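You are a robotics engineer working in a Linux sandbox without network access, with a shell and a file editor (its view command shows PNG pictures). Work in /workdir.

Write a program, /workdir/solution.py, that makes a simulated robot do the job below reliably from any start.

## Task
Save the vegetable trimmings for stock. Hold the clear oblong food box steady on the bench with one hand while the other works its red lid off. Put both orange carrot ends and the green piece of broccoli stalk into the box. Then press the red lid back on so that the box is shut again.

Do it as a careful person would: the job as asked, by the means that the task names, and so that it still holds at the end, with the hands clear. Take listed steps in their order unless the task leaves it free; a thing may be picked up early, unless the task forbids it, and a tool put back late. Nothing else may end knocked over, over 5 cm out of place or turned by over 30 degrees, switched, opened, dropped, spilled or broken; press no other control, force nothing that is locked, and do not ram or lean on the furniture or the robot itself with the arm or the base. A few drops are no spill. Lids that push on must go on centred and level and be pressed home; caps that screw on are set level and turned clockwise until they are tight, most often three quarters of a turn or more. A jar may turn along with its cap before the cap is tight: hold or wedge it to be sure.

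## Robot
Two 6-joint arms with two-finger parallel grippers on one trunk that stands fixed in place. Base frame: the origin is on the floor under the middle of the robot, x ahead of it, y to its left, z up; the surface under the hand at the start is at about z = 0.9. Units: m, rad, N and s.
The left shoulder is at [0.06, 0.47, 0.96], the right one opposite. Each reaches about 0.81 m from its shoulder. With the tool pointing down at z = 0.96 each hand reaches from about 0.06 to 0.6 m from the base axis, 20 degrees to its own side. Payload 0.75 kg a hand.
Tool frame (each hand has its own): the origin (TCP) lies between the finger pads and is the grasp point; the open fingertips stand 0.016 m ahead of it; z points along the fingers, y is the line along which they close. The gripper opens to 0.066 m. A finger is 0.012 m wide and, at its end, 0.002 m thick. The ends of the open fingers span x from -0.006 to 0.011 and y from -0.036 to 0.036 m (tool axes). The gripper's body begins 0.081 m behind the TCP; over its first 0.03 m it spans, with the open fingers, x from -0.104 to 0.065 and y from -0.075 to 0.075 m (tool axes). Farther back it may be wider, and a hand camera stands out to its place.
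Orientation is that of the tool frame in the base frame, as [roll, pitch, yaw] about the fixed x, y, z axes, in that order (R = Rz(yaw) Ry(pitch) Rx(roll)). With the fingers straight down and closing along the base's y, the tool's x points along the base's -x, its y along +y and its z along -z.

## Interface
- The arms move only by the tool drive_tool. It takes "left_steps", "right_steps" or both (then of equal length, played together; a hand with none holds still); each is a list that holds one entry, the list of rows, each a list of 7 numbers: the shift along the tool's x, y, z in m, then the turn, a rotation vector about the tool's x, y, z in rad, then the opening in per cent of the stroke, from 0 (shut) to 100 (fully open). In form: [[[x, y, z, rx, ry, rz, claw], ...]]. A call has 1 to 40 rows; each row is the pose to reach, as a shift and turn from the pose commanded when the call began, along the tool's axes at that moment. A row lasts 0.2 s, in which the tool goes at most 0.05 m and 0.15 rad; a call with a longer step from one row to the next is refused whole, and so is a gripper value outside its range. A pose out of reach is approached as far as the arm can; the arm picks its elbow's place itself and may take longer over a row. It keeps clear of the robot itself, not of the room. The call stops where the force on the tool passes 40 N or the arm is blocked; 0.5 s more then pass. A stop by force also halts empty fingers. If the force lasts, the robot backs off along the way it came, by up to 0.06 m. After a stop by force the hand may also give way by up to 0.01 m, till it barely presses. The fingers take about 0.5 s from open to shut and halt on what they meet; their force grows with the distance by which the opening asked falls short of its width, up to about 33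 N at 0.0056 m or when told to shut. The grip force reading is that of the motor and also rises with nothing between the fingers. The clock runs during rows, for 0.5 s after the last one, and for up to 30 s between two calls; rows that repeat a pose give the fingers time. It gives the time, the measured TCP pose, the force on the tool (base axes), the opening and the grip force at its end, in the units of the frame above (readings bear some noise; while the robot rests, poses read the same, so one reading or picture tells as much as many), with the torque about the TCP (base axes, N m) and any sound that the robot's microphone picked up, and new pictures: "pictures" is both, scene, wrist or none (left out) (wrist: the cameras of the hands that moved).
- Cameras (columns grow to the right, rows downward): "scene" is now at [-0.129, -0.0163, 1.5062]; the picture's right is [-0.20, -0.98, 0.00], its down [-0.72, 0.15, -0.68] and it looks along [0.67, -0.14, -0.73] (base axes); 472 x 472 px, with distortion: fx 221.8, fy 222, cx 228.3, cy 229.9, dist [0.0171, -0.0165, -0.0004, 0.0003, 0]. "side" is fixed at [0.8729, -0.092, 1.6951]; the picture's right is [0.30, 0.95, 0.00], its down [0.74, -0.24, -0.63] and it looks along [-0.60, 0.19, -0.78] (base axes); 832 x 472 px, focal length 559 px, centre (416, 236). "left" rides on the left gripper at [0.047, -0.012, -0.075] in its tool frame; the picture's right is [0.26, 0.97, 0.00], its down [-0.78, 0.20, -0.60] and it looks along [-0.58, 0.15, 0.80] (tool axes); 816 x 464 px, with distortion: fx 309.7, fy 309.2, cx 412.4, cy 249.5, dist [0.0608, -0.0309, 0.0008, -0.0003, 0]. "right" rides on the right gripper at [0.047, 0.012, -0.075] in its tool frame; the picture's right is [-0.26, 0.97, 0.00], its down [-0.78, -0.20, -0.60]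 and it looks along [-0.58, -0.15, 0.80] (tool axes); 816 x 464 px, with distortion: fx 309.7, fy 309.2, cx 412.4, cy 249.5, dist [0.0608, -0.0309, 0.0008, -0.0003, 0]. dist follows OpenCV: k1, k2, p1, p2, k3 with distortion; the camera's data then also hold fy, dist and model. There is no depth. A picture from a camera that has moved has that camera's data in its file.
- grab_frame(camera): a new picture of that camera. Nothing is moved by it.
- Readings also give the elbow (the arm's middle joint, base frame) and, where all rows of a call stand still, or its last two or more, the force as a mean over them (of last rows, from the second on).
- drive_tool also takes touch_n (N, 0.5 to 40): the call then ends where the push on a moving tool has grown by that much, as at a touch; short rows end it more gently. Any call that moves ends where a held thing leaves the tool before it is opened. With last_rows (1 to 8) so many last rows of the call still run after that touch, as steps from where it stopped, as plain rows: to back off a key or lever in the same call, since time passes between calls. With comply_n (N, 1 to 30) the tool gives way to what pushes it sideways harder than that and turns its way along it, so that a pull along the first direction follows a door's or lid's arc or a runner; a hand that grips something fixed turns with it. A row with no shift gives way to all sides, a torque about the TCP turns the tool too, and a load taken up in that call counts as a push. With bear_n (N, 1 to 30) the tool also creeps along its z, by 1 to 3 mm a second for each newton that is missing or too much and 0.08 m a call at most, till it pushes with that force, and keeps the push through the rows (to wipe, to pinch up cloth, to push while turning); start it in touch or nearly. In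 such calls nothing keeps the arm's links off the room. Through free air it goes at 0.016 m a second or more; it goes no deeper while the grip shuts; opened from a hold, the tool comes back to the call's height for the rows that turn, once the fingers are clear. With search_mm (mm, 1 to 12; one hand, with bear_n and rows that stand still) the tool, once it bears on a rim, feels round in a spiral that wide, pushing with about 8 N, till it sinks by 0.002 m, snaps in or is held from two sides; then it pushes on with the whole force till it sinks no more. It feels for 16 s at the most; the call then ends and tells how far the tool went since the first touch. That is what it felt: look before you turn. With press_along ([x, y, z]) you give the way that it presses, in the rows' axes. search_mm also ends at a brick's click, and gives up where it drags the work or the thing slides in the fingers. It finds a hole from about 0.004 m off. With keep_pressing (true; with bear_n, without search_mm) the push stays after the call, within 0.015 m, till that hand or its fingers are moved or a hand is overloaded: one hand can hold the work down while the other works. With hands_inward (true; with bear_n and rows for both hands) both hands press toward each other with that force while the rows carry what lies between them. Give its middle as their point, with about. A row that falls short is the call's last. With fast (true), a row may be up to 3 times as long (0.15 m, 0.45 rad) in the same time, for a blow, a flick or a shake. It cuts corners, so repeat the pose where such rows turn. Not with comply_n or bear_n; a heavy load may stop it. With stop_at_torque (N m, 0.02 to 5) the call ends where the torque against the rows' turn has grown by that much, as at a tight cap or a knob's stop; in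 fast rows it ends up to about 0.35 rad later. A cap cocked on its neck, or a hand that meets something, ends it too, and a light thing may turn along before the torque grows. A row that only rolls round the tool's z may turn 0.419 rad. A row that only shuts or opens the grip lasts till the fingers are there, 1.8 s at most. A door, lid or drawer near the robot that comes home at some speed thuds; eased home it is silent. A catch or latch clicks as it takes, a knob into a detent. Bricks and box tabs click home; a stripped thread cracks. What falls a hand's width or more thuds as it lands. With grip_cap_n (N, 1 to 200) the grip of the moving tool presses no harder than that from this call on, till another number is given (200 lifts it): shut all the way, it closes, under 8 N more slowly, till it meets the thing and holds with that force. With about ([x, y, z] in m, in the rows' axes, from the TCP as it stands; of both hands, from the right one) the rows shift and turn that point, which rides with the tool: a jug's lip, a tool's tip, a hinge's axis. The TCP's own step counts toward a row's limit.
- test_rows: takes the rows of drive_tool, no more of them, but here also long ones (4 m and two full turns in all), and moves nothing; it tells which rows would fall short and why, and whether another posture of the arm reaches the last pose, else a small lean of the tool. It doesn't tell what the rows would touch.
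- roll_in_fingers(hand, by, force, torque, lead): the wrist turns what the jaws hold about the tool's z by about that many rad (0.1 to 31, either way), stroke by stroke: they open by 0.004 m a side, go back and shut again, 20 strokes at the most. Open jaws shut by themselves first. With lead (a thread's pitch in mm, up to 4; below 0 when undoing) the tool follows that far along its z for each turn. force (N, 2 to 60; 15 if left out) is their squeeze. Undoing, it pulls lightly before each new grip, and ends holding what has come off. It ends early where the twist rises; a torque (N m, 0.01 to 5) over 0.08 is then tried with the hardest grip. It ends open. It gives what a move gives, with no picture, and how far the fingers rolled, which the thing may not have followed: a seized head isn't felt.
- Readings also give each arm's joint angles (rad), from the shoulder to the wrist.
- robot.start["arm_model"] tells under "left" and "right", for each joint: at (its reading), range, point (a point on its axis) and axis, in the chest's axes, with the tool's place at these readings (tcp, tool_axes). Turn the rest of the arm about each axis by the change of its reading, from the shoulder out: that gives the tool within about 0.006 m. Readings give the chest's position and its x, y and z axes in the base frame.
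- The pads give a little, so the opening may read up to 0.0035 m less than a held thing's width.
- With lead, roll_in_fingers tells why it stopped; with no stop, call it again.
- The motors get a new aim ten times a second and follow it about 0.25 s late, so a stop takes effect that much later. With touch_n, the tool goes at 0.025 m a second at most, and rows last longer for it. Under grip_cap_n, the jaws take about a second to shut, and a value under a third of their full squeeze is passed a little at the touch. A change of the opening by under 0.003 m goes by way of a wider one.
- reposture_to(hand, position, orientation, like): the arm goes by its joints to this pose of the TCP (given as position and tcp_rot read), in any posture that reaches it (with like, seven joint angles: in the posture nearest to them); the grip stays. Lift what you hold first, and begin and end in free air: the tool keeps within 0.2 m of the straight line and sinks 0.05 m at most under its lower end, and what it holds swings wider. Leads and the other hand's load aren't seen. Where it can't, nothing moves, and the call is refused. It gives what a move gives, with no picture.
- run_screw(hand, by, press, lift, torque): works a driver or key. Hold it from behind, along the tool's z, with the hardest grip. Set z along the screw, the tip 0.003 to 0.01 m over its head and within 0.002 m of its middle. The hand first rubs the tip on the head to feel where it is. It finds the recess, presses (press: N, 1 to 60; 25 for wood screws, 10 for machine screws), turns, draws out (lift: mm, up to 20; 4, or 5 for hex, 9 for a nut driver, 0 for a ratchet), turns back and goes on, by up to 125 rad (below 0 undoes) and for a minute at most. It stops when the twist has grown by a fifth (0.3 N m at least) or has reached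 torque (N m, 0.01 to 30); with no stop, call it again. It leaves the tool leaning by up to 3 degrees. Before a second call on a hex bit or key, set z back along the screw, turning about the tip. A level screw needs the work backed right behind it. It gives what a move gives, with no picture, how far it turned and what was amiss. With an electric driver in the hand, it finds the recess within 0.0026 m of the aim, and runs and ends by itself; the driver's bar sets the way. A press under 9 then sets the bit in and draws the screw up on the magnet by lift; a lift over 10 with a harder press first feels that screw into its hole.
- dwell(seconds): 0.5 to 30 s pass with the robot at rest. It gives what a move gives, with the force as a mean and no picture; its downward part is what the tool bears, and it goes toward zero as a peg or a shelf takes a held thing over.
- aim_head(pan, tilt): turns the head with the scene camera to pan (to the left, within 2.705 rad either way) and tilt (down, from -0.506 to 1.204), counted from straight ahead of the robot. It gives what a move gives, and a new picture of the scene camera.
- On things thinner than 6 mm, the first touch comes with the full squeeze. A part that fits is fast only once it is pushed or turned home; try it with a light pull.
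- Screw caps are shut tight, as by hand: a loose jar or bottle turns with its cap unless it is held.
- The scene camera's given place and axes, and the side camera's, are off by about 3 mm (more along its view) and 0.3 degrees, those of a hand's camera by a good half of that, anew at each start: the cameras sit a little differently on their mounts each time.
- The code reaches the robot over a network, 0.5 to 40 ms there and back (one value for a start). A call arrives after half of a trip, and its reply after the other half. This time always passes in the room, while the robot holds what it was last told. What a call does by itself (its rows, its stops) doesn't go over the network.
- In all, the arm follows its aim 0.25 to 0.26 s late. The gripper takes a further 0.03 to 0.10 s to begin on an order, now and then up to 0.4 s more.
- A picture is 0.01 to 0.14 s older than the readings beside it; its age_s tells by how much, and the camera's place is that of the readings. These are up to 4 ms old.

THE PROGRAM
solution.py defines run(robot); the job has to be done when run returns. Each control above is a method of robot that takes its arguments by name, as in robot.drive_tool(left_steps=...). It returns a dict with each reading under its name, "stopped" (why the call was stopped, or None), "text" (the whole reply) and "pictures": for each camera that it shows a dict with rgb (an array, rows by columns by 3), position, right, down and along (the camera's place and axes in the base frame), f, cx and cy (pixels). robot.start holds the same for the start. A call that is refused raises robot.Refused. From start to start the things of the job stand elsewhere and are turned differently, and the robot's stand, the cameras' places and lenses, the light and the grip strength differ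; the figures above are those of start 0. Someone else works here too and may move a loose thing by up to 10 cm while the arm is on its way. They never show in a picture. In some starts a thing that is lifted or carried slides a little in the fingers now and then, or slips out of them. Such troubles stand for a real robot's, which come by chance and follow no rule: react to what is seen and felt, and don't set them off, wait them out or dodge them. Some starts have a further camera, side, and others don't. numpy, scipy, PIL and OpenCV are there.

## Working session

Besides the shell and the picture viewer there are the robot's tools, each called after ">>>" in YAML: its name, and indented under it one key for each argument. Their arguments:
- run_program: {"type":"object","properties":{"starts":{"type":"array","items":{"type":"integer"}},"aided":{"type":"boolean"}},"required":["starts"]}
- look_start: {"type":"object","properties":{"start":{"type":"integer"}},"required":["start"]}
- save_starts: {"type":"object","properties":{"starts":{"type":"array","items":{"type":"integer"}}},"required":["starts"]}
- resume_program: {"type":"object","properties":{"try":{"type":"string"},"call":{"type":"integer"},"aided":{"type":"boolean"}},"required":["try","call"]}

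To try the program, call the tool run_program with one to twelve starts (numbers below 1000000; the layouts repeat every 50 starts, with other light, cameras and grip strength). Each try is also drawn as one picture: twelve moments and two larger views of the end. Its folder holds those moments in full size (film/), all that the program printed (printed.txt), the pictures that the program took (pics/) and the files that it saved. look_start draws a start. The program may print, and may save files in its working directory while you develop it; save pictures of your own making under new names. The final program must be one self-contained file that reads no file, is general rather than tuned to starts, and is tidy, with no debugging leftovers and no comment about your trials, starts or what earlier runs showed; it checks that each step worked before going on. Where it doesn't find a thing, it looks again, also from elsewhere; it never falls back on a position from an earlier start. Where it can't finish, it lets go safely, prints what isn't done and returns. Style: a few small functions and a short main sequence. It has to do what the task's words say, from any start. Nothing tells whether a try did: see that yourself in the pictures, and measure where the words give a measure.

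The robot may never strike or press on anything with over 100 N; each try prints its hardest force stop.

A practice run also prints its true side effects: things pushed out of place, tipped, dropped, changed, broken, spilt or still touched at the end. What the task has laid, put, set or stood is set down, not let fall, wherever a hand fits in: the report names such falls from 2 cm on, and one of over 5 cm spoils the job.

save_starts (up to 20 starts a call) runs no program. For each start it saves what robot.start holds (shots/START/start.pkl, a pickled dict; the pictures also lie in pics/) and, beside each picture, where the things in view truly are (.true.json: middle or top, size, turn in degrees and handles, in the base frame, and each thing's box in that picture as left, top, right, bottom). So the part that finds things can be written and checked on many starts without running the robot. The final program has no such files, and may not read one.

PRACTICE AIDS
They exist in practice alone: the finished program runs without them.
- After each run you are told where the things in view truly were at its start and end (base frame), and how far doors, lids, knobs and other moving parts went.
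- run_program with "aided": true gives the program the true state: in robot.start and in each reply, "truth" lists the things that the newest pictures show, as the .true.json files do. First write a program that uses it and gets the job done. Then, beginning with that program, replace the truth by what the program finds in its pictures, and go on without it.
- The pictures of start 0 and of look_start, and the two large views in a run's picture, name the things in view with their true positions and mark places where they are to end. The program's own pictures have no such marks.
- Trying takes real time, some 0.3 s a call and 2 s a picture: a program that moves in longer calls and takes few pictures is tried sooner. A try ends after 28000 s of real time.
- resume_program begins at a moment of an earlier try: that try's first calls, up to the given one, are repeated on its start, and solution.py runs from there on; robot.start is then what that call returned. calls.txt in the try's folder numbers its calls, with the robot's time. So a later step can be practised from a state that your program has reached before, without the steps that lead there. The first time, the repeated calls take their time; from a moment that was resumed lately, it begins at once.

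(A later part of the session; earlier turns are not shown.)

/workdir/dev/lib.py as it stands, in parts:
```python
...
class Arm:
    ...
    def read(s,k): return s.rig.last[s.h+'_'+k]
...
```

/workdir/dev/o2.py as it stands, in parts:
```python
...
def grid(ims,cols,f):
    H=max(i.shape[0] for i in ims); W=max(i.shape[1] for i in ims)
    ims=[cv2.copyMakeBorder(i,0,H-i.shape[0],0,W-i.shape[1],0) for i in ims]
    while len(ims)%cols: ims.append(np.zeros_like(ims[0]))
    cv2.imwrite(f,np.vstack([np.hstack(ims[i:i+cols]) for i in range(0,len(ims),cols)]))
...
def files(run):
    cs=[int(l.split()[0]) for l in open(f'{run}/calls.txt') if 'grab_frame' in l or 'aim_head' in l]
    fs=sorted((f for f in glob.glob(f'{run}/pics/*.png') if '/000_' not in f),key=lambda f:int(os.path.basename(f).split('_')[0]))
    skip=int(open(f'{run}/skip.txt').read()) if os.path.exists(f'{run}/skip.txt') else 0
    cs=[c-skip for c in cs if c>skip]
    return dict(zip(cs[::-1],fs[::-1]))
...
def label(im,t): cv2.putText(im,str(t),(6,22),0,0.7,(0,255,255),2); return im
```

>>> run_program:
  starts: [35,36,37,38,39,40,41,42,43,44,45,46]
  aided: false

```text
start 35: the program ran to its end; ended at 334 s after 234 calls; force stops 0; side effects: none; picture: runs/058_start35/film.png
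truly, at the start (base frame, m): food box middle [0.31, -0.129, 0.93], turned -90.0 degrees; carrot end middle [0.425, -0.129, 0.908], turned 134.0 degrees; broccoli stalk middle [0.456, 0.097, 0.909], turned 118.0 degrees; carrot end middle [0.455, -0.057, 0.908], turned 63.0 degrees; lid middle [0.31, -0.129, 0.959], turned -90.0 degrees; coffee mug middle [0.53, -0.419, 0.947], turned 110.0 degrees; sponge middle [0.535, 0.311, 0.916]; dirty plate middle [0.625, 0.091, 0.912], turned -90.0 degrees
truly, at the end (base frame, m): food box middle [0.322, -0.137, 0.93], turned -89.0 degrees; carrot end middle [0.318, -0.096, 0.912], turned 104.0 degrees; broccoli stalk middle [0.315, -0.141, 0.913], turned 91.0 degrees; carrot end middle [0.316, -0.187, 0.912], turned 13.0 degrees; coffee mug middle [0.53, -0.419, 0.947], turned 110.0 degrees; worn scouring pad middle [0.55, 0.5, 0.905]; sponge middle [0.535, 0.311, 0.916]; lid middle [0.322, -0.137, 0.959], turned -89.0 degrees; saucepan lid middle [0.682, -0.439, 1.015], turned 115.0 degrees; saucepan middle [0.647, -0.364, 0.949], turned 115.0 degrees; sauce plate middle [0.615, -0.664, 0.914], turned -90.0 degrees
truly, parts that move: dial turns from 0 (shut) to 355 (open) degrees: 0 at the start, 0 to 0 on the way, 0 at the end; top drawer slides from 0 (shut) to 420 (open) mm: 0 at the start, 0 to 0 on the way, 0 at the end; left cupboard door turns from 0 (shut) to 95 (open) degrees: 0 at the start, 0 to 0 on the way, 0 at the end
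The trimmings are in the box and the box is shut.

start 36: the program ran to its end; ended at 364 s after 233 calls; force stops 0; side effects: none; picture: runs/058_start36/film.png
truly, at the start (base frame, m): food box middle [0.31, -0.132, 0.93], turned -90.0 degrees; carrot end middle [0.458, -0.189, 0.908], turned -158.0 degrees; broccoli stalk middle [0.292, 0.138, 0.909], turned 38.0 degrees; carrot end middle [0.304, -0.005, 0.908], turned 63.0 degrees; lid middle [0.31, -0.132, 0.959], turned -90.0 degrees; coffee mug middle [0.53, -0.422, 0.947], turned 110.0 degrees; sponge middle [0.535, 0.308, 0.916]; dirty plate middle [0.625, 0.088, 0.912], turned -90.0 degrees
truly, at the end (base frame, m): food box middle [0.316, -0.144, 0.93], turned -90.0 degrees; carrot end middle [0.312, -0.109, 0.912], turned 158.0 degrees; broccoli stalk middle [0.322, -0.144, 0.913], turned 179.0 degrees; carrot end middle [0.311, -0.179, 0.912], turned -13.0 degrees; coffee mug middle [0.53, -0.422, 0.947], turned 110.0 degrees; worn scouring pad middle [0.55, 0.45, 0.905]; lid middle [0.316, -0.144, 0.959], turned -89.0 degrees; sponge middle [0.535, 0.308, 0.916]; saucepan lid middle [0.682, -0.443, 1.015], turned 115.0 degrees; saucepan middle [0.647, -0.368, 0.949], turned 115.0 degrees
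truly, parts that move: dial turns from 0 (shut) to 355 (open) degrees: 0 at the start, 0 to 0 on the way, 0 at the end; top drawer slides from 0 (shut) to 420 (open) mm: 0 at the start, 0 to 0 on the way, 0 at the end; left cupboard door turns from 0 (shut) to 95 (open) degrees: 0 at the start, 0 to 0 on the way, 0 at the end
The trimmings are in the box and the box is shut.

start 37: the program ran to its end; ended at 357 s after 247 calls; force stops 0; side effects: none; picture: runs/058_start37/film.png
truly, at the start (base frame, m): food box middle [0.31, -0.186, 0.93], turned -90.0 degrees; carrot end middle [0.391, -0.088, 0.908], turned -85.0 degrees; broccoli stalk middle [0.304, 0.069, 0.909], turned -80.0 degrees; carrot end middle [0.425, 0.004, 0.908], turned 54.0 degrees; lid middle [0.31, -0.186, 0.959], turned -90.0 degrees; worn scouring pad middle [0.55, 0.45, 0.905]; sponge middle [0.535, 0.254, 0.916]; coffee mug middle [0.53, -0.476, 0.947], turned 110.0 degrees
truly, at the end (base frame, m): food box middle [0.317, -0.195, 0.93], turned -89.0 degrees; carrot end middle [0.312, -0.159, 0.912], turned -130.0 degrees; broccoli stalk middle [0.315, -0.195, 0.913], turned 2.0 degrees; carrot end middle [0.327, -0.231, 0.912], turned 174.0 degrees; coffee mug middle [0.53, -0.476, 0.947], turned 110.0 degrees; lid middle [0.317, -0.195, 0.959], turned -89.0 degrees; worn scouring pad middle [0.55, 0.45, 0.905]; sponge middle [0.535, 0.254, 0.916]; saucepan lid middle [0.682, -0.496, 1.015], turned 115.0 degrees; saucepan middle [0.647, -0.421, 0.949], turned 115.0 degrees
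truly, parts that move: dial turns from 0 (shut) to 355 (open) degrees: 0 at the start, 0 to 0 on the way, 0 at the end; top drawer slides from 0 (shut) to 420 (open) mm: 0 at the start, 0 to 0 on the way, 0 at the end; left cupboard door turns from 0 (shut) to 95 (open) degrees: 0 at the start, 0 to 0 on the way, 0 at the end; middle drawer slides from 0 (shut) to 420 (open) mm: 0 at the start, 0 to 0 on the way, 0 at the end
fill_box: the carrot end is not where it was
The trimmings are in the box and the box is shut.

start 38: the program ran to its end; ended at 348 s after 254 calls; force stops 0; side effects: none; picture: runs/058_start38/film.png
truly, at the start (base frame, m): food box middle [0.31, -0.158, 0.93], turned -90.0 degrees; carrot end middle [0.452, -0.076, 0.908], turned -126.0 degrees; broccoli stalk middle [0.407, -0.136, 0.909], turned 144.0 degrees; carrot end middle [0.386, 0.01, 0.908], turned 33.0 degrees; lid middle [0.31, -0.158, 0.959], turned -90.0 degrees; worn scouring pad middle [0.55, 0.5, 0.905]; sponge middle [0.535, 0.282, 0.916]; coffee mug middle [0.53, -0.448, 0.947], turned 110.0 degrees
truly, at the end (base frame, m): food box middle [0.319, -0.169, 0.93], turned -90.0 degrees; carrot end middle [0.314, -0.133, 0.912], turned -170.0 degrees; broccoli stalk middle [0.318, -0.169, 0.913], turned 180.0 degrees; carrot end middle [0.308, -0.205, 0.912], turned -2.0 degrees; coffee mug middle [0.53, -0.448, 0.947], turned 110.0 degrees; lid middle [0.319, -0.169, 0.959], turned -90.0 degrees; worn scouring pad middle [0.55, 0.5, 0.905]; sponge middle [0.535, 0.282, 0.916]; saucepan lid middle [0.682, -0.469, 1.015], turned 115.0 degrees; saucepan middle [0.647, -0.394, 0.949], turned 115.0 degrees
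truly, parts that move: dial turns from 0 (shut) to 355 (open) degrees: 0 at the start, 0 to 0 on the way, 0 at the end; top drawer slides from 0 (shut) to 420 (open) mm: 0 at the start, 0 to 0 on the way, 0 at the end; middle drawer slides from 0 (shut) to 420 (open) mm: 0 at the start, 0 to 0 on the way, 0 at the end; left cupboard door turns from 0 (shut) to 95 (open) degrees: 0 at the start, 0 to 0 on the way, 0 at the end
The trimmings are in the box and the box is shut.

start 39: the program ran to its end; ended at 283 s after 206 calls; force stops 0; side effects: none; picture: runs/058_start39/film.png
truly, at the start (base frame, m): food box middle [0.31, -0.202, 0.93], turned -90.0 degrees; carrot end middle [0.399, -0.106, 0.908], turned 172.0 degrees; broccoli stalk middle [0.438, -0.012, 0.909], turned 49.0 degrees; carrot end middle [0.413, -0.177, 0.908], turned -180.0 degrees; lid middle [0.31, -0.202, 0.959], turned -90.0 degrees; worn scouring pad middle [0.55, 0.45, 0.905]; coffee mug middle [0.53, -0.492, 0.947], turned 110.0 degrees; sponge middle [0.535, 0.238, 0.916]
truly, at the end (base frame, m): food box middle [0.321, -0.215, 0.93], turned -92.0 degrees; carrot end middle [0.318, -0.25, 0.912], turned 127.0 degrees; broccoli stalk middle [0.313, -0.215, 0.913], turned -2.0 degrees; carrot end middle [0.313, -0.179, 0.912], turned 168.0 degrees; lid middle [0.321, -0.215, 0.959], turned -92.0 degrees; coffee mug middle [0.53, -0.492, 0.947], turned 110.0 degrees; worn scouring pad middle [0.55, 0.45, 0.905]; sponge middle [0.535, 0.238, 0.916]; saucepan lid middle [0.682, -0.513, 1.015], turned 115.0 degrees; saucepan middle [0.647, -0.438, 0.949], turned 115.0 degrees
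truly, parts that move: dial turns from 0 (shut) to 355 (open) degrees: 0 at the start, 0 to 0 on the way, 0 at the end; top drawer slides from 0 (shut) to 420 (open) mm: 0 at the start, 0 to 0 on the way, 0 at the end; left cupboard door turns from 0 (shut) to 95 (open) degrees: 0 at the start, 0 to 0 on the way, 0 at the end
The trimmings are in the box and the box is shut.

start 40: the program ran to its end; ended at 334 s after 219 calls; force stops 0; side effects: none; picture: runs/058_start40/film.png
truly, at the start (base frame, m): food box middle [0.31, -0.193, 0.93], turned -90.0 degrees; carrot end middle [0.405, -0.143, 0.908], turned -121.0 degrees; broccoli stalk middle [0.252, -0.066, 0.909], turned 62.0 degrees; carrot end middle [0.454, -0.012, 0.908], turned 72.0 degrees; lid middle [0.31, -0.193, 0.959], turned -90.0 degrees; worn scouring pad middle [0.55, 0.45, 0.905]; coffee mug middle [0.53, -0.483, 0.947], turned 110.0 degrees; sponge middle [0.535, 0.247, 0.916]
truly, at the end (base frame, m): food box middle [0.325, -0.2, 0.93], turned -90.0 degrees; carrot end middle [0.321, -0.163, 0.912], turned -135.0 degrees; broccoli stalk middle [0.322, -0.198, 0.913], turned 2.0 degrees; carrot end middle [0.331, -0.236, 0.912], turned -136.0 degrees; coffee mug middle [0.53, -0.483, 0.947], turned 110.0 degrees; lid middle [0.325, -0.2, 0.959], turned -90.0 degrees; worn scouring pad middle [0.55, 0.45, 0.905]; sponge middle [0.535, 0.247, 0.916]; saucepan lid middle [0.682, -0.504, 1.015], turned 115.0 degrees; saucepan middle [0.647, -0.429, 0.949], turned 115.0 degrees
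truly, parts that move: dial turns from 0 (shut) to 355 (open) degrees: 0 at the start, 0 to 0 on the way, 0 at the end; top drawer slides from 0 (shut) to 420 (open) mm: 0 at the start, 0 to 0 on the way, 0 at the end; left cupboard door turns from 0 (shut) to 95 (open) degrees: 0 at the start, 0 to 0 on the way, 0 at the end
The trimmings are in the box and the box is shut.

start 41: the program ran to its end; ended at 328 s after 229 calls; force stops 0; side effects: none; picture: runs/058_start41/film.png
truly, at the start (base frame, m): food box middle [0.31, -0.175, 0.93], turned -90.0 degrees; carrot end middle [0.392, -0.13, 0.908], turned -94.0 degrees; broccoli stalk middle [0.276, 0.046, 0.909], turned -119.0 degrees; carrot end middle [0.341, 0.059, 0.908], turned 29.0 degrees; lid middle [0.31, -0.175, 0.959], turned -90.0 degrees; worn scouring pad middle [0.55, 0.45, 0.905]; coffee mug middle [0.53, -0.465, 0.947], turned 110.0 degrees; sponge middle [0.535, 0.265, 0.916]
truly, at the end (base frame, m): food box middle [0.318, -0.186, 0.93], turned -88.0 degrees; carrot end middle [0.313, -0.151, 0.912], turned -91.0 degrees; broccoli stalk middle [0.317, -0.187, 0.913], turned -179.0 degrees; carrot end middle [0.322, -0.223, 0.912], turned 168.0 degrees; coffee mug middle [0.53, -0.465, 0.947], turned 110.0 degrees; lid middle [0.318, -0.186, 0.959], turned -88.0 degrees; worn scouring pad middle [0.55, 0.45, 0.905]; sponge middle [0.535, 0.265, 0.916]; saucepan lid middle [0.682, -0.485, 1.015], turned 115.0 degrees; saucepan middle [0.647, -0.41, 0.949], turned 115.0 degrees
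truly, parts that move: dial turns from 0 (shut) to 355 (open) degrees: 0 at the start, 0 to 0 on the way, 0 at the end; top drawer slides from 0 (shut) to 420 (open) mm: 0 at the start, 0 to 0 on the way, 0 at the end; left cupboard door turns from 0 (shut) to 95 (open) degrees: 0 at the start, 0 to 0 on the way, 0 at the end; middle drawer slides from 0 (shut) to 420 (open) mm: 0 at the start, 0 to 0 on the way, 0 at the end
fill_box: the broccoli stalk is not where it was
The trimmings are in the box and the box is shut.

start 42: the program ran to its end; ended at 366 s after 242 calls; force stops 0; side effects: none; picture: runs/058_start42/film.png
truly, at the start (base frame, m): food box middle [0.31, -0.141, 0.93], turned -90.0 degrees; carrot end middle [0.434, -0.116, 0.908], turned 129.0 degrees; broccoli stalk middle [0.32, -0.018, 0.909], turned -22.0 degrees; carrot end middle [0.349, 0.125, 0.908], turned -88.0 degrees; lid middle [0.31, -0.141, 0.959], turned -90.0 degrees; worn scouring pad middle [0.55, 0.5, 0.905]; sponge middle [0.535, 0.299, 0.916]; coffee mug middle [0.53, -0.431, 0.947], turned 110.0 degrees
truly, at the end (base frame, m): food box middle [0.317, -0.139, 0.93], turned -90.0 degrees; carrot end middle [0.311, -0.102, 0.912], turned 159.0 degrees; broccoli stalk middle [0.311, -0.138, 0.913], turned -180.0 degrees; carrot end middle [0.304, -0.176, 0.912], turned -152.0 degrees; coffee mug middle [0.53, -0.431, 0.947], turned 110.0 degrees; worn scouring pad middle [0.55, 0.5, 0.905]; lid middle [0.317, -0.139, 0.959], turned -90.0 degrees; sponge middle [0.535, 0.299, 0.916]; saucepan lid middle [0.682, -0.452, 1.015], turned 115.0 degrees; saucepan middle [0.647, -0.377, 0.949], turned 115.0 degrees
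truly, parts that move: dial turns from 0 (shut) to 355 (open) degrees: 0 at the start, 0 to 0 on the way, 0 at the end; top drawer slides from 0 (shut) to 420 (open) mm: 0 at the start, 0 to 0 on the way, 0 at the end; left cupboard door turns from 0 (shut) to 95 (open) degrees: 0 at the start, 0 to 0 on the way, 0 at the end; middle drawer slides from 0 (shut) to 420 (open) mm: 0 at the start, 0 to 0 on the way, 0 at the end
The trimmings are in the box and the box is shut.

start 43: the program ran to its end; ended at 352 s after 237 calls; force stops 0; side effects: none; picture: runs/058_start43/film.png
truly, at the start (base frame, m): food box middle [0.36, -0.126, 0.93], turned -90.0 degrees; carrot end middle [0.459, -0.074, 0.908], turned -38.0 degrees; broccoli stalk middle [0.31, 0.088, 0.909], turned -40.0 degrees; carrot end middle [0.456, 0.043, 0.908], turned 132.0 degrees; lid middle [0.36, -0.126, 0.959], turned -90.0 degrees; coffee mug middle [0.58, -0.416, 0.947], turned 110.0 degrees; sponge middle [0.585, 0.314, 0.916]
truly, at the end (base frame, m): food box middle [0.368, -0.138, 0.93], turned -89.0 degrees; carrot end middle [0.364, -0.093, 0.912], turned -66.0 degrees; broccoli stalk middle [0.357, -0.136, 0.913], turned -88.0 degrees; carrot end middle [0.358, -0.181, 0.912], turned 84.0 degrees; coffee mug middle [0.58, -0.416, 0.947], turned 110.0 degrees; lid middle [0.368, -0.138, 0.959], turned -89.0 degrees; worn scouring pad middle [0.6, 0.5, 0.905]; sponge middle [0.585, 0.314, 0.916]
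truly, parts that move: dial turns from 0 (shut) to 355 (open) degrees: 0 at the start, 0 to 0 on the way, 0 at the end; top drawer slides from 0 (shut) to 420 (open) mm: 0 at the start, 0 to 0 on the way, 0 at the end; left cupboard door turns from 0 (shut) to 95 (open) degrees: 0 at the start, 0 to 0 on the way, 0 at the end; middle drawer slides from 0 (shut) to 420 (open) mm: 0 at the start, 0 to 0 on the way, 0 at the end
The trimmings are in the box and the box is shut.

start 44: the program ran to its end; ended at 469 s after 330 calls; force stops 0; side effects: none; picture: runs/058_start44/film.png
truly, at the start (base frame, m): food box middle [0.36, -0.198, 0.93], turned -90.0 degrees; carrot end middle [0.445, -0.138, 0.908], turned 27.0 degrees; broccoli stalk middle [0.504, -0.062, 0.909], turned 47.0 degrees; carrot end middle [0.404, 0.058, 0.908], turned -16.0 degrees; lid middle [0.36, -0.198, 0.959], turned -90.0 degrees; worn scouring pad middle [0.6, 0.45, 0.905]; coffee mug middle [0.58, -0.488, 0.947], turned 110.0 degrees; sponge middle [0.585, 0.242, 0.916]
truly, at the end (base frame, m): food box middle [0.362, -0.203, 0.93], turned -91.0 degrees; carrot end middle [0.359, -0.167, 0.912], turned 11.0 degrees; broccoli stalk middle [0.351, -0.204, 0.913], turned -1.0 degrees; carrot end middle [0.345, -0.238, 0.912], turned -79.0 degrees; lid middle [0.369, -0.445, 0.908], turned -16.0 degrees; coffee mug middle [0.58, -0.488, 0.947], turned 110.0 degrees; worn scouring pad middle [0.6, 0.45, 0.905]; sponge middle [0.585, 0.242, 0.916]
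truly, parts that move: dial turns from 0 (shut) to 355 (open) degrees: 0 at the start, 0 to 0 on the way, 0 at the end; top drawer slides from 0 (shut) to 420 (open) mm: 0 at the start, 0 to 0 on the way, 0 at the end; left cupboard door turns from 0 (shut) to 95 (open) degrees: 0 at the start, 0 to 0 on the way, 0 at the end; middle drawer slides from 0 (shut) to 420 (open) mm: 0 at the start, 0 to 0 on the way, 0 at the end
shut_box: a move was stopped in row 3 (right hand): the held thing left the tool; the commanded pose is now the measured one
shut_box: the lid is not where it should be
shut_box: the fingers have missed the lid's rim
shut_box: the fingers have missed the lid's rim
shut_box: the fingers have missed the lid's rim
shut_box: the fingers have missed the lid's rim
shut_box: the lid has been moved
shut_box: the fingers have missed the lid's rim
Not done: press the lid on

start 45: the program ran to its end; ended at 324 s after 233 calls; force stops 0; side effects: none; picture: runs/058_start45/film.png
truly, at the start (base frame, m): food box middle [0.31, -0.216, 0.93], turned -90.0 degrees; carrot end middle [0.502, -0.214, 0.908], turned -4.0 degrees; broccoli stalk middle [0.318, -0.044, 0.909], turned -158.0 degrees; carrot end middle [0.382, 0.029, 0.908], turned -167.0 degrees; lid middle [0.31, -0.216, 0.959], turned -90.0 degrees; worn scouring pad middle [0.55, 0.45, 0.905]; coffee mug middle [0.53, -0.506, 0.947], turned 110.0 degrees; sponge middle [0.535, 0.224, 0.916]
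truly, at the end (base frame, m): food box middle [0.324, -0.227, 0.93], turned -91.0 degrees; carrot end middle [0.314, -0.191, 0.912], turned -34.0 degrees; broccoli stalk middle [0.315, -0.229, 0.913], turned 178.0 degrees; carrot end middle [0.317, -0.267, 0.912], turned 161.0 degrees; lid middle [0.324, -0.227, 0.959], turned -91.0 degrees; coffee mug middle [0.53, -0.506, 0.947], turned 110.0 degrees; worn scouring pad middle [0.55, 0.45, 0.905]; sponge middle [0.535, 0.224, 0.916]; saucepan lid middle [0.682, -0.527, 1.015], turned 115.0 degrees; saucepan middle [0.647, -0.452, 0.949], turned 115.0 degrees
truly, parts that move: dial turns from 0 (shut) to 355 (open) degrees: 0 at the start, 0 to 0 on the way, 0 at the end; top drawer slides from 0 (shut) to 420 (open) mm: 0 at the start, 0 to 0 on the way, 0 at the end; left cupboard door turns from 0 (shut) to 95 (open) degrees: 0 at the start, 0 to 0 on the way, 0 at the end
The trimmings are in the box and the box is shut.

start 46: the program ran to its end; ended at 332 s after 227 calls; force stops 0; side effects: none; picture: runs/058_start46/film.png
truly, at the start (base frame, m): food box middle [0.36, -0.174, 0.93], turned -90.0 degrees; carrot end middle [0.468, -0.125, 0.908], turned -38.0 degrees; broccoli stalk middle [0.401, 0.087, 0.909], turned -12.0 degrees; carrot end middle [0.386, -0.025, 0.908], turned 58.0 degrees; lid middle [0.36, -0.174, 0.959], turned -90.0 degrees; worn scouring pad middle [0.6, 0.45, 0.905]; sponge middle [0.585, 0.266, 0.916]; coffee mug middle [0.58, -0.464, 0.947], turned 110.0 degrees
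truly, at the end (base frame, m): food box middle [0.367, -0.183, 0.93], turned -89.0 degrees; carrot end middle [0.363, -0.147, 0.912], turned 142.0 degrees; broccoli stalk middle [0.351, -0.176, 0.921], turned -76.0 degrees; carrot end middle [0.366, -0.221, 0.912], turned 10.0 degrees; lid middle [0.367, -0.183, 0.959], turned -89.0 degrees; coffee mug middle [0.58, -0.464, 0.947], turned 110.0 degrees; worn scouring pad middle [0.6, 0.45, 0.905]; sponge middle [0.585, 0.266, 0.916]
truly, parts that move: dial turns from 0 (shut) to 355 (open) degrees: 0 at the start, 0 to 0 on the way, 0 at the end; top drawer slides from 0 (shut) to 420 (open) mm: 0 at the start, 0 to 0 on the way, 0 at the end; left cupboard door turns from 0 (shut) to 95 (open) degrees: 0 at the start, 0 to 0 on the way, 0 at the end; middle drawer slides from 0 (shut) to 420 (open) mm: 0 at the start, 0 to 0 on the way, 0 at the end
open_box: the carrot end is not where it was
The trimmings are in the box and the box is shut.
```

View /workdir/runs/058_start44/film.png

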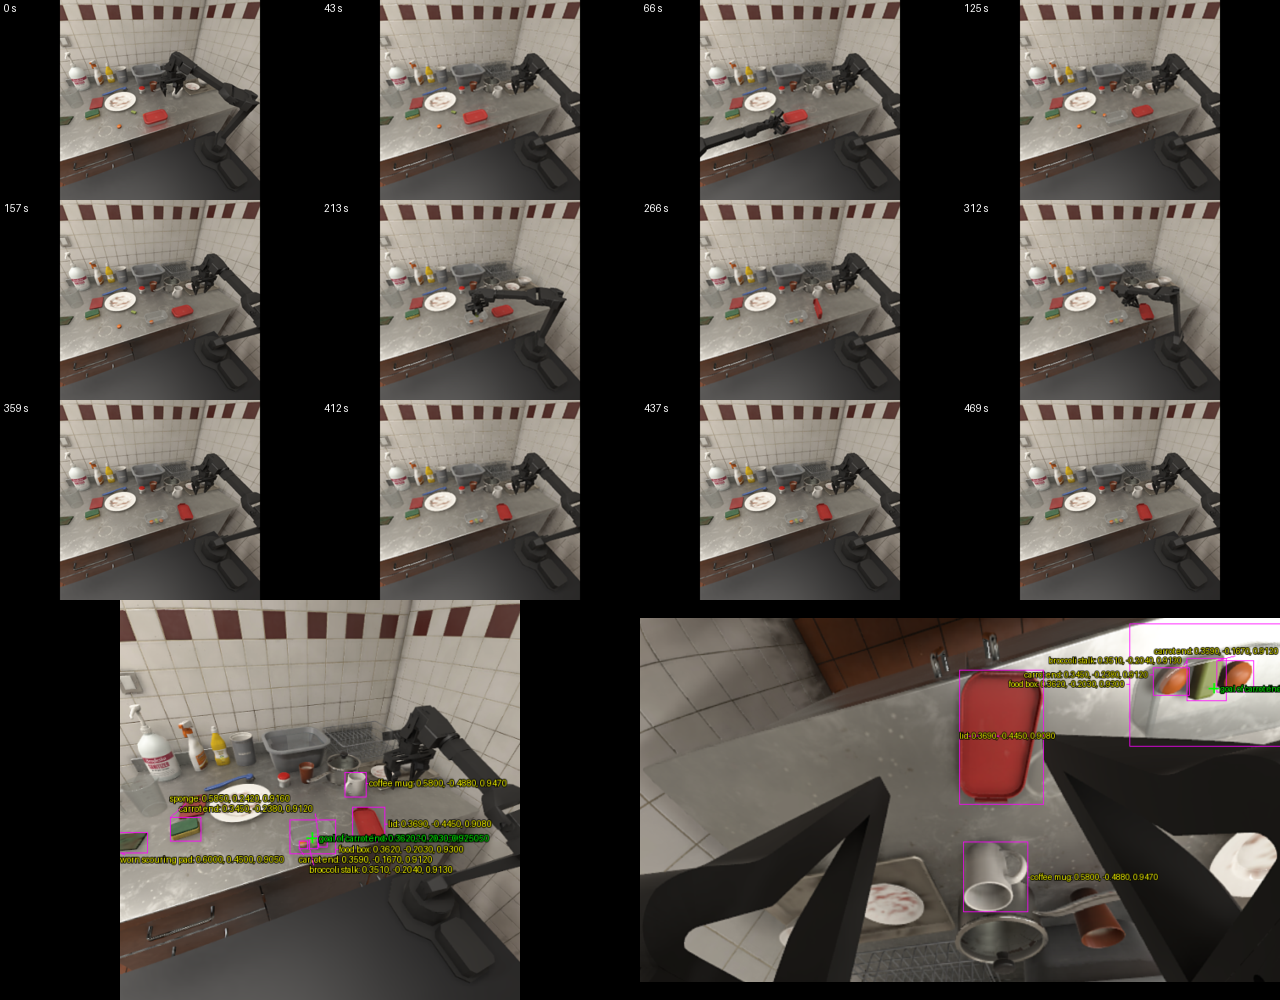

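```bash
cd /workdir; sed -n 175,240p runs/058_start44/calls.txt | tr '\n' ';'; python3 - <<'EOF'
exec(open('/workdir/dev/o2.py').read())
F=files('runs/058_start44'); print({k:os.path.basename(v) for k,v in sorted(F.items()) if k>170})
EOF
```

```text
175 253.7 s drive_tool;176 254.8 s drive_tool;177 256.3 s drive_tool;178 258.4 s drive_tool;179 260.4 s drive_tool;180 261.5 s drive_tool;181 266.2 s drive_tool;182 267.7 s drive_tool;183 268.8 s drive_tool;184 268.9 s grab_frame;185 270.9 s drive_tool;186 270.9 s grab_frame;187 273.5 s drive_tool;188 273.5 s grab_frame;189 276.5 s drive_tool;190 276.6 s grab_frame;191 279.5 s drive_tool;192 280.3 s drive_tool;193 280.3 s grab_frame;194 282.1 s drive_tool;195 283.4 s drive_tool;196 285.4 s drive_tool;197 288.5 s drive_tool;198 290.0 s drive_tool;199 291.1 s drive_tool;200 291.2 s grab_frame;201 293.2 s drive_tool;202 293.2 s grab_frame;203 295.2 s drive_tool;204 295.2 s grab_frame;205 298.2 s drive_tool;206 298.3 s grab_frame;207 300.1 s drive_tool;208 300.2 s grab_frame;209 301.9 s drive_tool;210 301.9 s grab_frame;211 303.7 s drive_tool;212 307.7 s drive_tool;213 308.8 s drive_tool;214 310.3 s drive_tool;215 312.1 s drive_tool;216 314.0 s drive_tool;217 317.2 s drive_tool;218 318.7 s drive_tool;219 319.8 s drive_tool;220 319.9 s grab_frame;221 321.6 s drive_tool;222 321.7 s grab_frame;223 324.4 s drive_tool;224 324.4 s grab_frame;225 327.4 s drive_tool;226 327.4 s grab_frame;227 329.4 s drive_tool;228 330.1 s drive_tool;229 330.1 s grab_frame;230 332.2 s drive_tool;231 332.2 s grab_frame;232 333.6 s drive_tool;233 333.7 s grab_frame;234 335.5 s drive_tool;235 339.4 s drive_tool;236 340.5 s drive_tool;237 342.1 s drive_tool;238 343.8 s drive_tool;239 345.8 s drive_tool;240 347.1 s drive_tool;{172: '199_right.png', 184: '213_scene.png',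 186: '215_right.png', 188: '217_right.png', 190: '219_scene.png', 193: '222_right.png', 200: '230_scene.png', 202: '232_right.png', 204: '234_scene.png', 206: '236_right.png', 208: '238_right.png', 210: '240_right.png', 220: '251_scene.png', 222: '253_right.png', 224: '255_right.png', 226: '257_scene.png', 229: '260_right.png', 231: '262_right.png', 233: '264_right.png', 244: '276_scene.png', 246: '278_right.png', 248: '280_right.png', 250: '282_scene.png', 252: '284_right.png', 254: '286_right.png', 256: '288_right.png', 267: '300_scene.png', 269: '302_right.png', 271: '304_right.png', 273: '306_scene.png', 276: '309_right.png', 278: '311_right.png', 280: '313_right.png', 291: '325_scene.png', 293: '327_right.png', 295: '329_right.png', 297: '331_scene.png', 300: '334_right.png', 307: '341_scene.png', 309: '343_right.png', 311: '345_right.png', 313: '347_scene.png', 316: '350_right.png', 318: '352_right.png', 320: '354_right.png'}
```

```bash
cd /workdir; python3 - <<'EOF'
exec(open('/workdir/dev/o2.py').read())
F=files('runs/058_start44'); ims=[]
for c in (172,184,186,188,193,200,202,206,210):
    im=cv2.imread(F[c])
    if 'scene' in F[c]: im=cv2.resize(im[150:330,180:400],None,fx=2.57,fy=2.57,interpolation=cv2.INTER_CUBIC)
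    ims.append(label(cv2.resize(im,None,fx=.75,fy=.75,interpolation=cv2.INTER_AREA),c))
grid(ims,3,'v/a.png')
EOF
sed -n 160,180p runs/058_start44/calls.txt | tr '\n' ';'
```

```text
160 229.1 s drive_tool;161 229.2 s grab_frame;162 231.7 s drive_tool;163 231.8 s grab_frame;164 234.7 s drive_tool;165 234.8 s grab_frame;166 239.5 s drive_tool;167 240.2 s drive_tool;168 240.2 s grab_frame;169 242.3 s drive_tool;170 242.3 s grab_frame;171 243.7 s drive_tool;172 243.7 s grab_frame;173 245.6 s drive_tool;174 252.6 s drive_tool;175 253.7 s drive_tool;176 254.8 s drive_tool;177 256.3 s drive_tool;178 258.4 s drive_tool;179 260.4 s drive_tool;180 261.5 s drive_tool;
```

View /workdir/v/a.png

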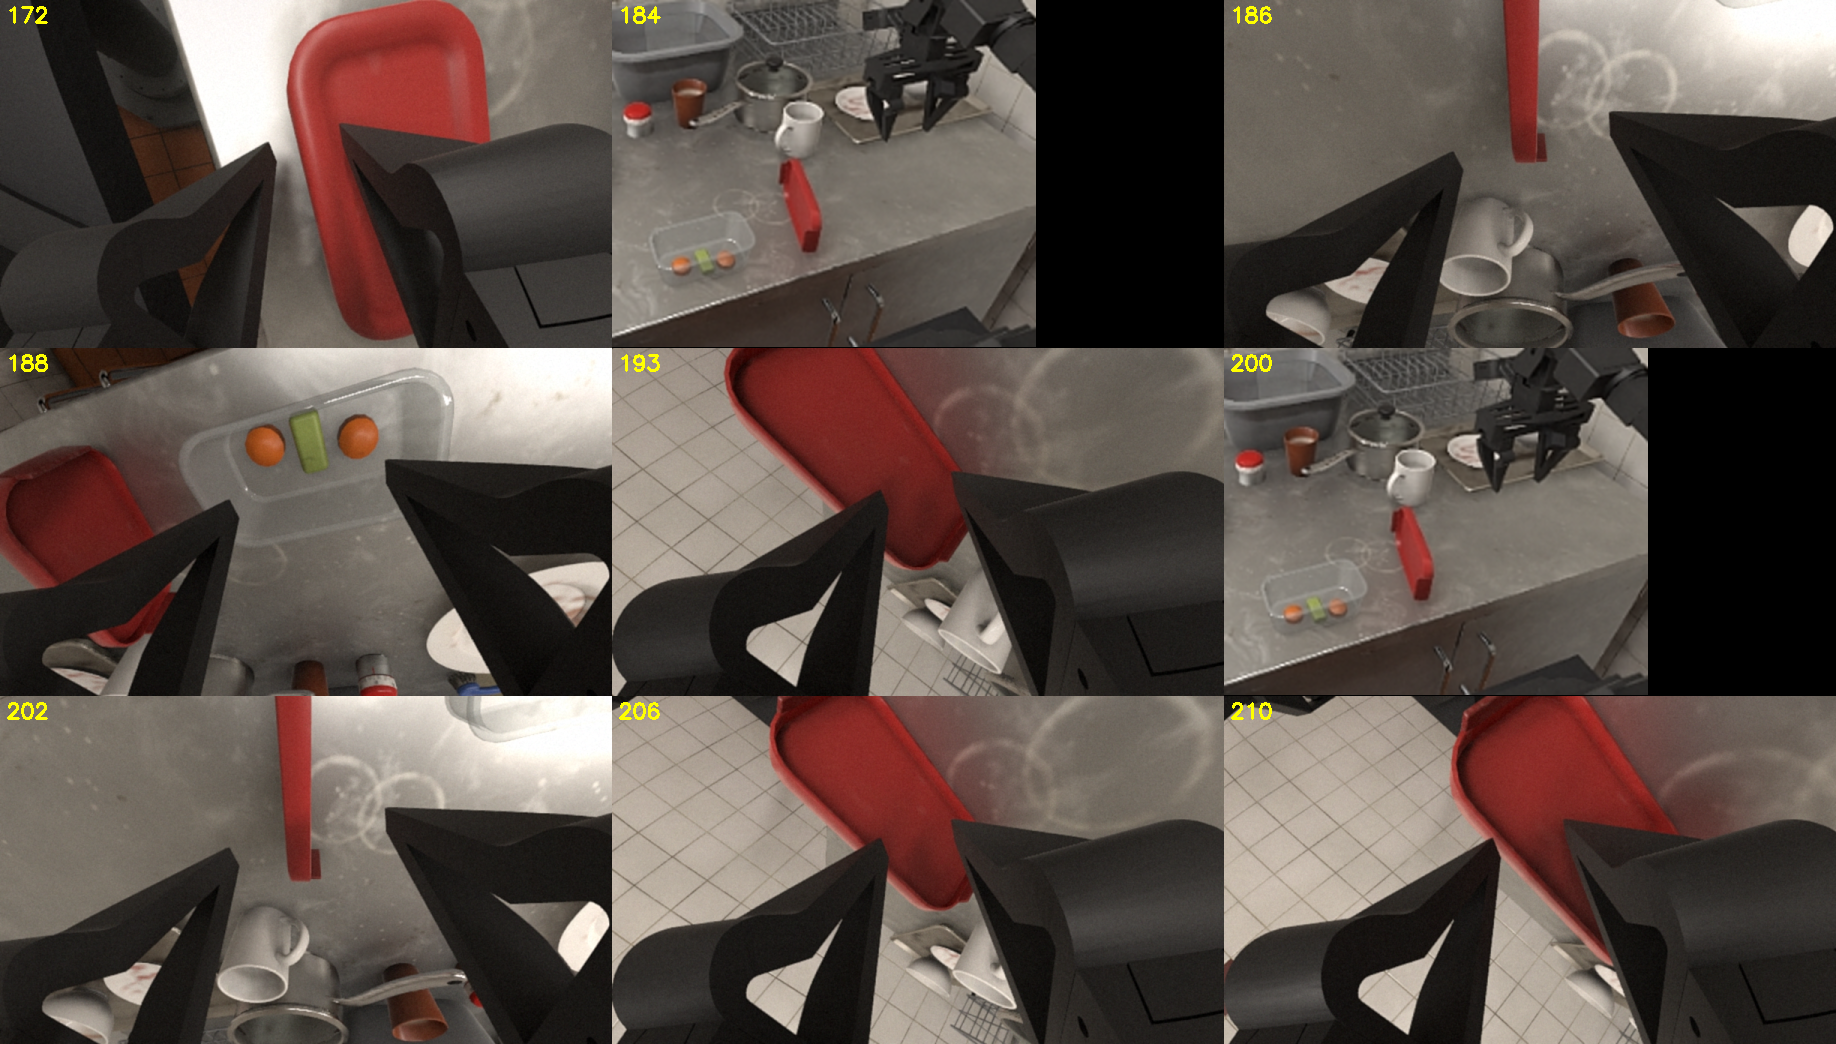

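```bash
cd /workdir; cat > dev/e40.py <<'EOF'
import numpy as np
from scipy.spatial.transform import Rotation as Ro
FORCE=%s
def run(robot):
    def show(tag,r):
        T=[t for t in r.get('truth',[]) if t['name']=='lid']
        print(tag,round(r['time'],1),r['stopped'],r['right_position'],r['right_grip_width'],r['right_grip_force'],[(t['centre'],t['yaw'],t['tilt']) for t in T])
    Z=[0,0,0,0,0,0,0]
    r=robot.drive_tool(right_steps=[[Z]*8],grip_cap_n=5,pictures='wrist'); show('soft',r)
    r=robot.drive_tool(right_steps=[[Z]*3],grip_cap_n=FORCE,pictures='wrist'); show('hard',r)
    R=Ro.from_euler('xyz',r['right_tcp_rot']).as_matrix(); up=R.T@[0,0,0.095]
    r=robot.drive_tool(right_steps=[[[*(up*(i+1)/6).tolist(),0,0,0,0] for i in range(6)]],pictures='both'); show('up',r)
    for k in range(3):
        r=robot.drive_tool(right_steps=[[Z]*8],pictures='both'); show('wait',r)
EOF
python3 -c "open('solution.py','w').write(open('dev/e40.py').read()%200)"
```

```text
(no output)
```

>>> resume_program:
  try: "runs/058_start44"
  call: 173
  aided: true

```text
start 44: the program ran to its end; ended at 261 s after 6 calls; force stops 0; side effects: food box/cap is still touched; picture: runs/059_start44/film.png
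truly, at the start (base frame, m): food box middle [0.36, -0.198, 0.93], turned -90.0 degrees; carrot end middle [0.445, -0.138, 0.908], turned 27.0 degrees; broccoli stalk middle [0.504, -0.062, 0.909], turned 47.0 degrees; carrot end middle [0.404, 0.058, 0.908], turned -16.0 degrees; lid middle [0.36, -0.198, 0.959], turned -90.0 degrees; worn scouring pad middle [0.6, 0.45, 0.905]; coffee mug middle [0.58, -0.488, 0.947], turned 110.0 degrees; sponge middle [0.585, 0.242, 0.916]
truly, at the end (base frame, m): food box middle [0.362, -0.203, 0.93], turned -91.0 degrees; carrot end middle [0.359, -0.167, 0.912], turned 11.0 degrees; broccoli stalk middle [0.351, -0.204, 0.913], turned -1.0 degrees; carrot end middle [0.345, -0.238, 0.912], turned -79.0 degrees; lid middle [0.348, -0.43, 0.949], turned -85.0 degrees; coffee mug middle [0.58, -0.488, 0.947], turned 110.0 degrees; saucepan middle [0.697, -0.433, 0.949], turned 115.0 degrees; worn scouring pad middle [0.6, 0.45, 0.905]; saucepan lid middle [0.732, -0.508, 1.015], turned 115.0 degrees; plastic tumbler middle [0.765, -0.318, 0.946], turned -90.0 degrees; sponge middle [0.585, 0.242, 0.916]
truly, parts that move: dial turns from 0 (shut) to 355 (open) degrees: 0 at the start, 0 to 0 on the way, 0 at the end; top drawer slides from 0 (shut) to 420 (open) mm: 0 at the start, 0 to 0 on the way, 0 at the end; left cupboard door turns from 0 (shut) to 95 (open) degrees: 0 at the start, 0 to 0 on the way, 0 at the end; middle drawer slides from 0 (shut) to 420 (open) mm: 0 at the start, 0 to 0 on the way, 0 at the end
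soft 252.6 None [0.332, -0.402, 0.9335] 0.0197 5.0 [([0.374, -0.434, 0.924], -90.0, 15)]
hard 253.7 None [0.3307, -0.4027, 0.9321] 0.0104 30.1 [([0.377, -0.434, 0.926], -90.0, 22)]
up 254.8 stopped in row 3 (right hand): the held thing left the tool; the commanded pose is now the measured one [0.3276, -0.4018, 0.9415] 0.0 23.6 [([0.348, -0.43, 0.949], -85.0, 87)]
wait 256.9 None [0.3271, -0.4018, 0.9408] 0.0 23.3 [([0.348, -0.43, 0.949], -85.0, 87)]
wait 259.1 None [0.3268, -0.4019, 0.9404] 0.0 23.6 [([0.348, -0.43, 0.949], -85.0, 87)]
wait 261.2 None [0.3266, -0.4022, 0.9399] 0.0 23.5 [([0.348, -0.43, 0.949], -85.0, 87)]
```

```bash
cd /workdir; ls runs/059_start44/pics; python3 - <<'EOF'
exec(open('/workdir/dev/o2.py').read())
fs=sorted(f for f in glob.glob('runs/059_start44/pics/*.png') if '/000_' not in f)[:5]; ims=[]
for f in sorted(glob.glob('runs/059_start44/pics/000_right.png'))+fs:
    im=cv2.imread(f)
    if 'scene' in f: im=cv2.resize(im[150:330,180:400],None,fx=2.57,fy=2.57,interpolation=cv2.INTER_CUBIC)
    ims.append(label(cv2.resize(im,None,fx=.75,fy=.75,interpolation=cv2.INTER_AREA),os.path.basename(f)))
grid(ims,3,'v/a.png')
EOF
```

```text
205_right.json
205_right.png
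206_right.json
206_right.png
207_right.json
207_right.png
207_scene.json
207_scene.png
208_right.json
208_right.png
208_scene.json
208_scene.png
209_right.json
209_right.png
209_scene.json
209_scene.png
210_right.json
210_right.png
210_scene.json
210_scene.png
```

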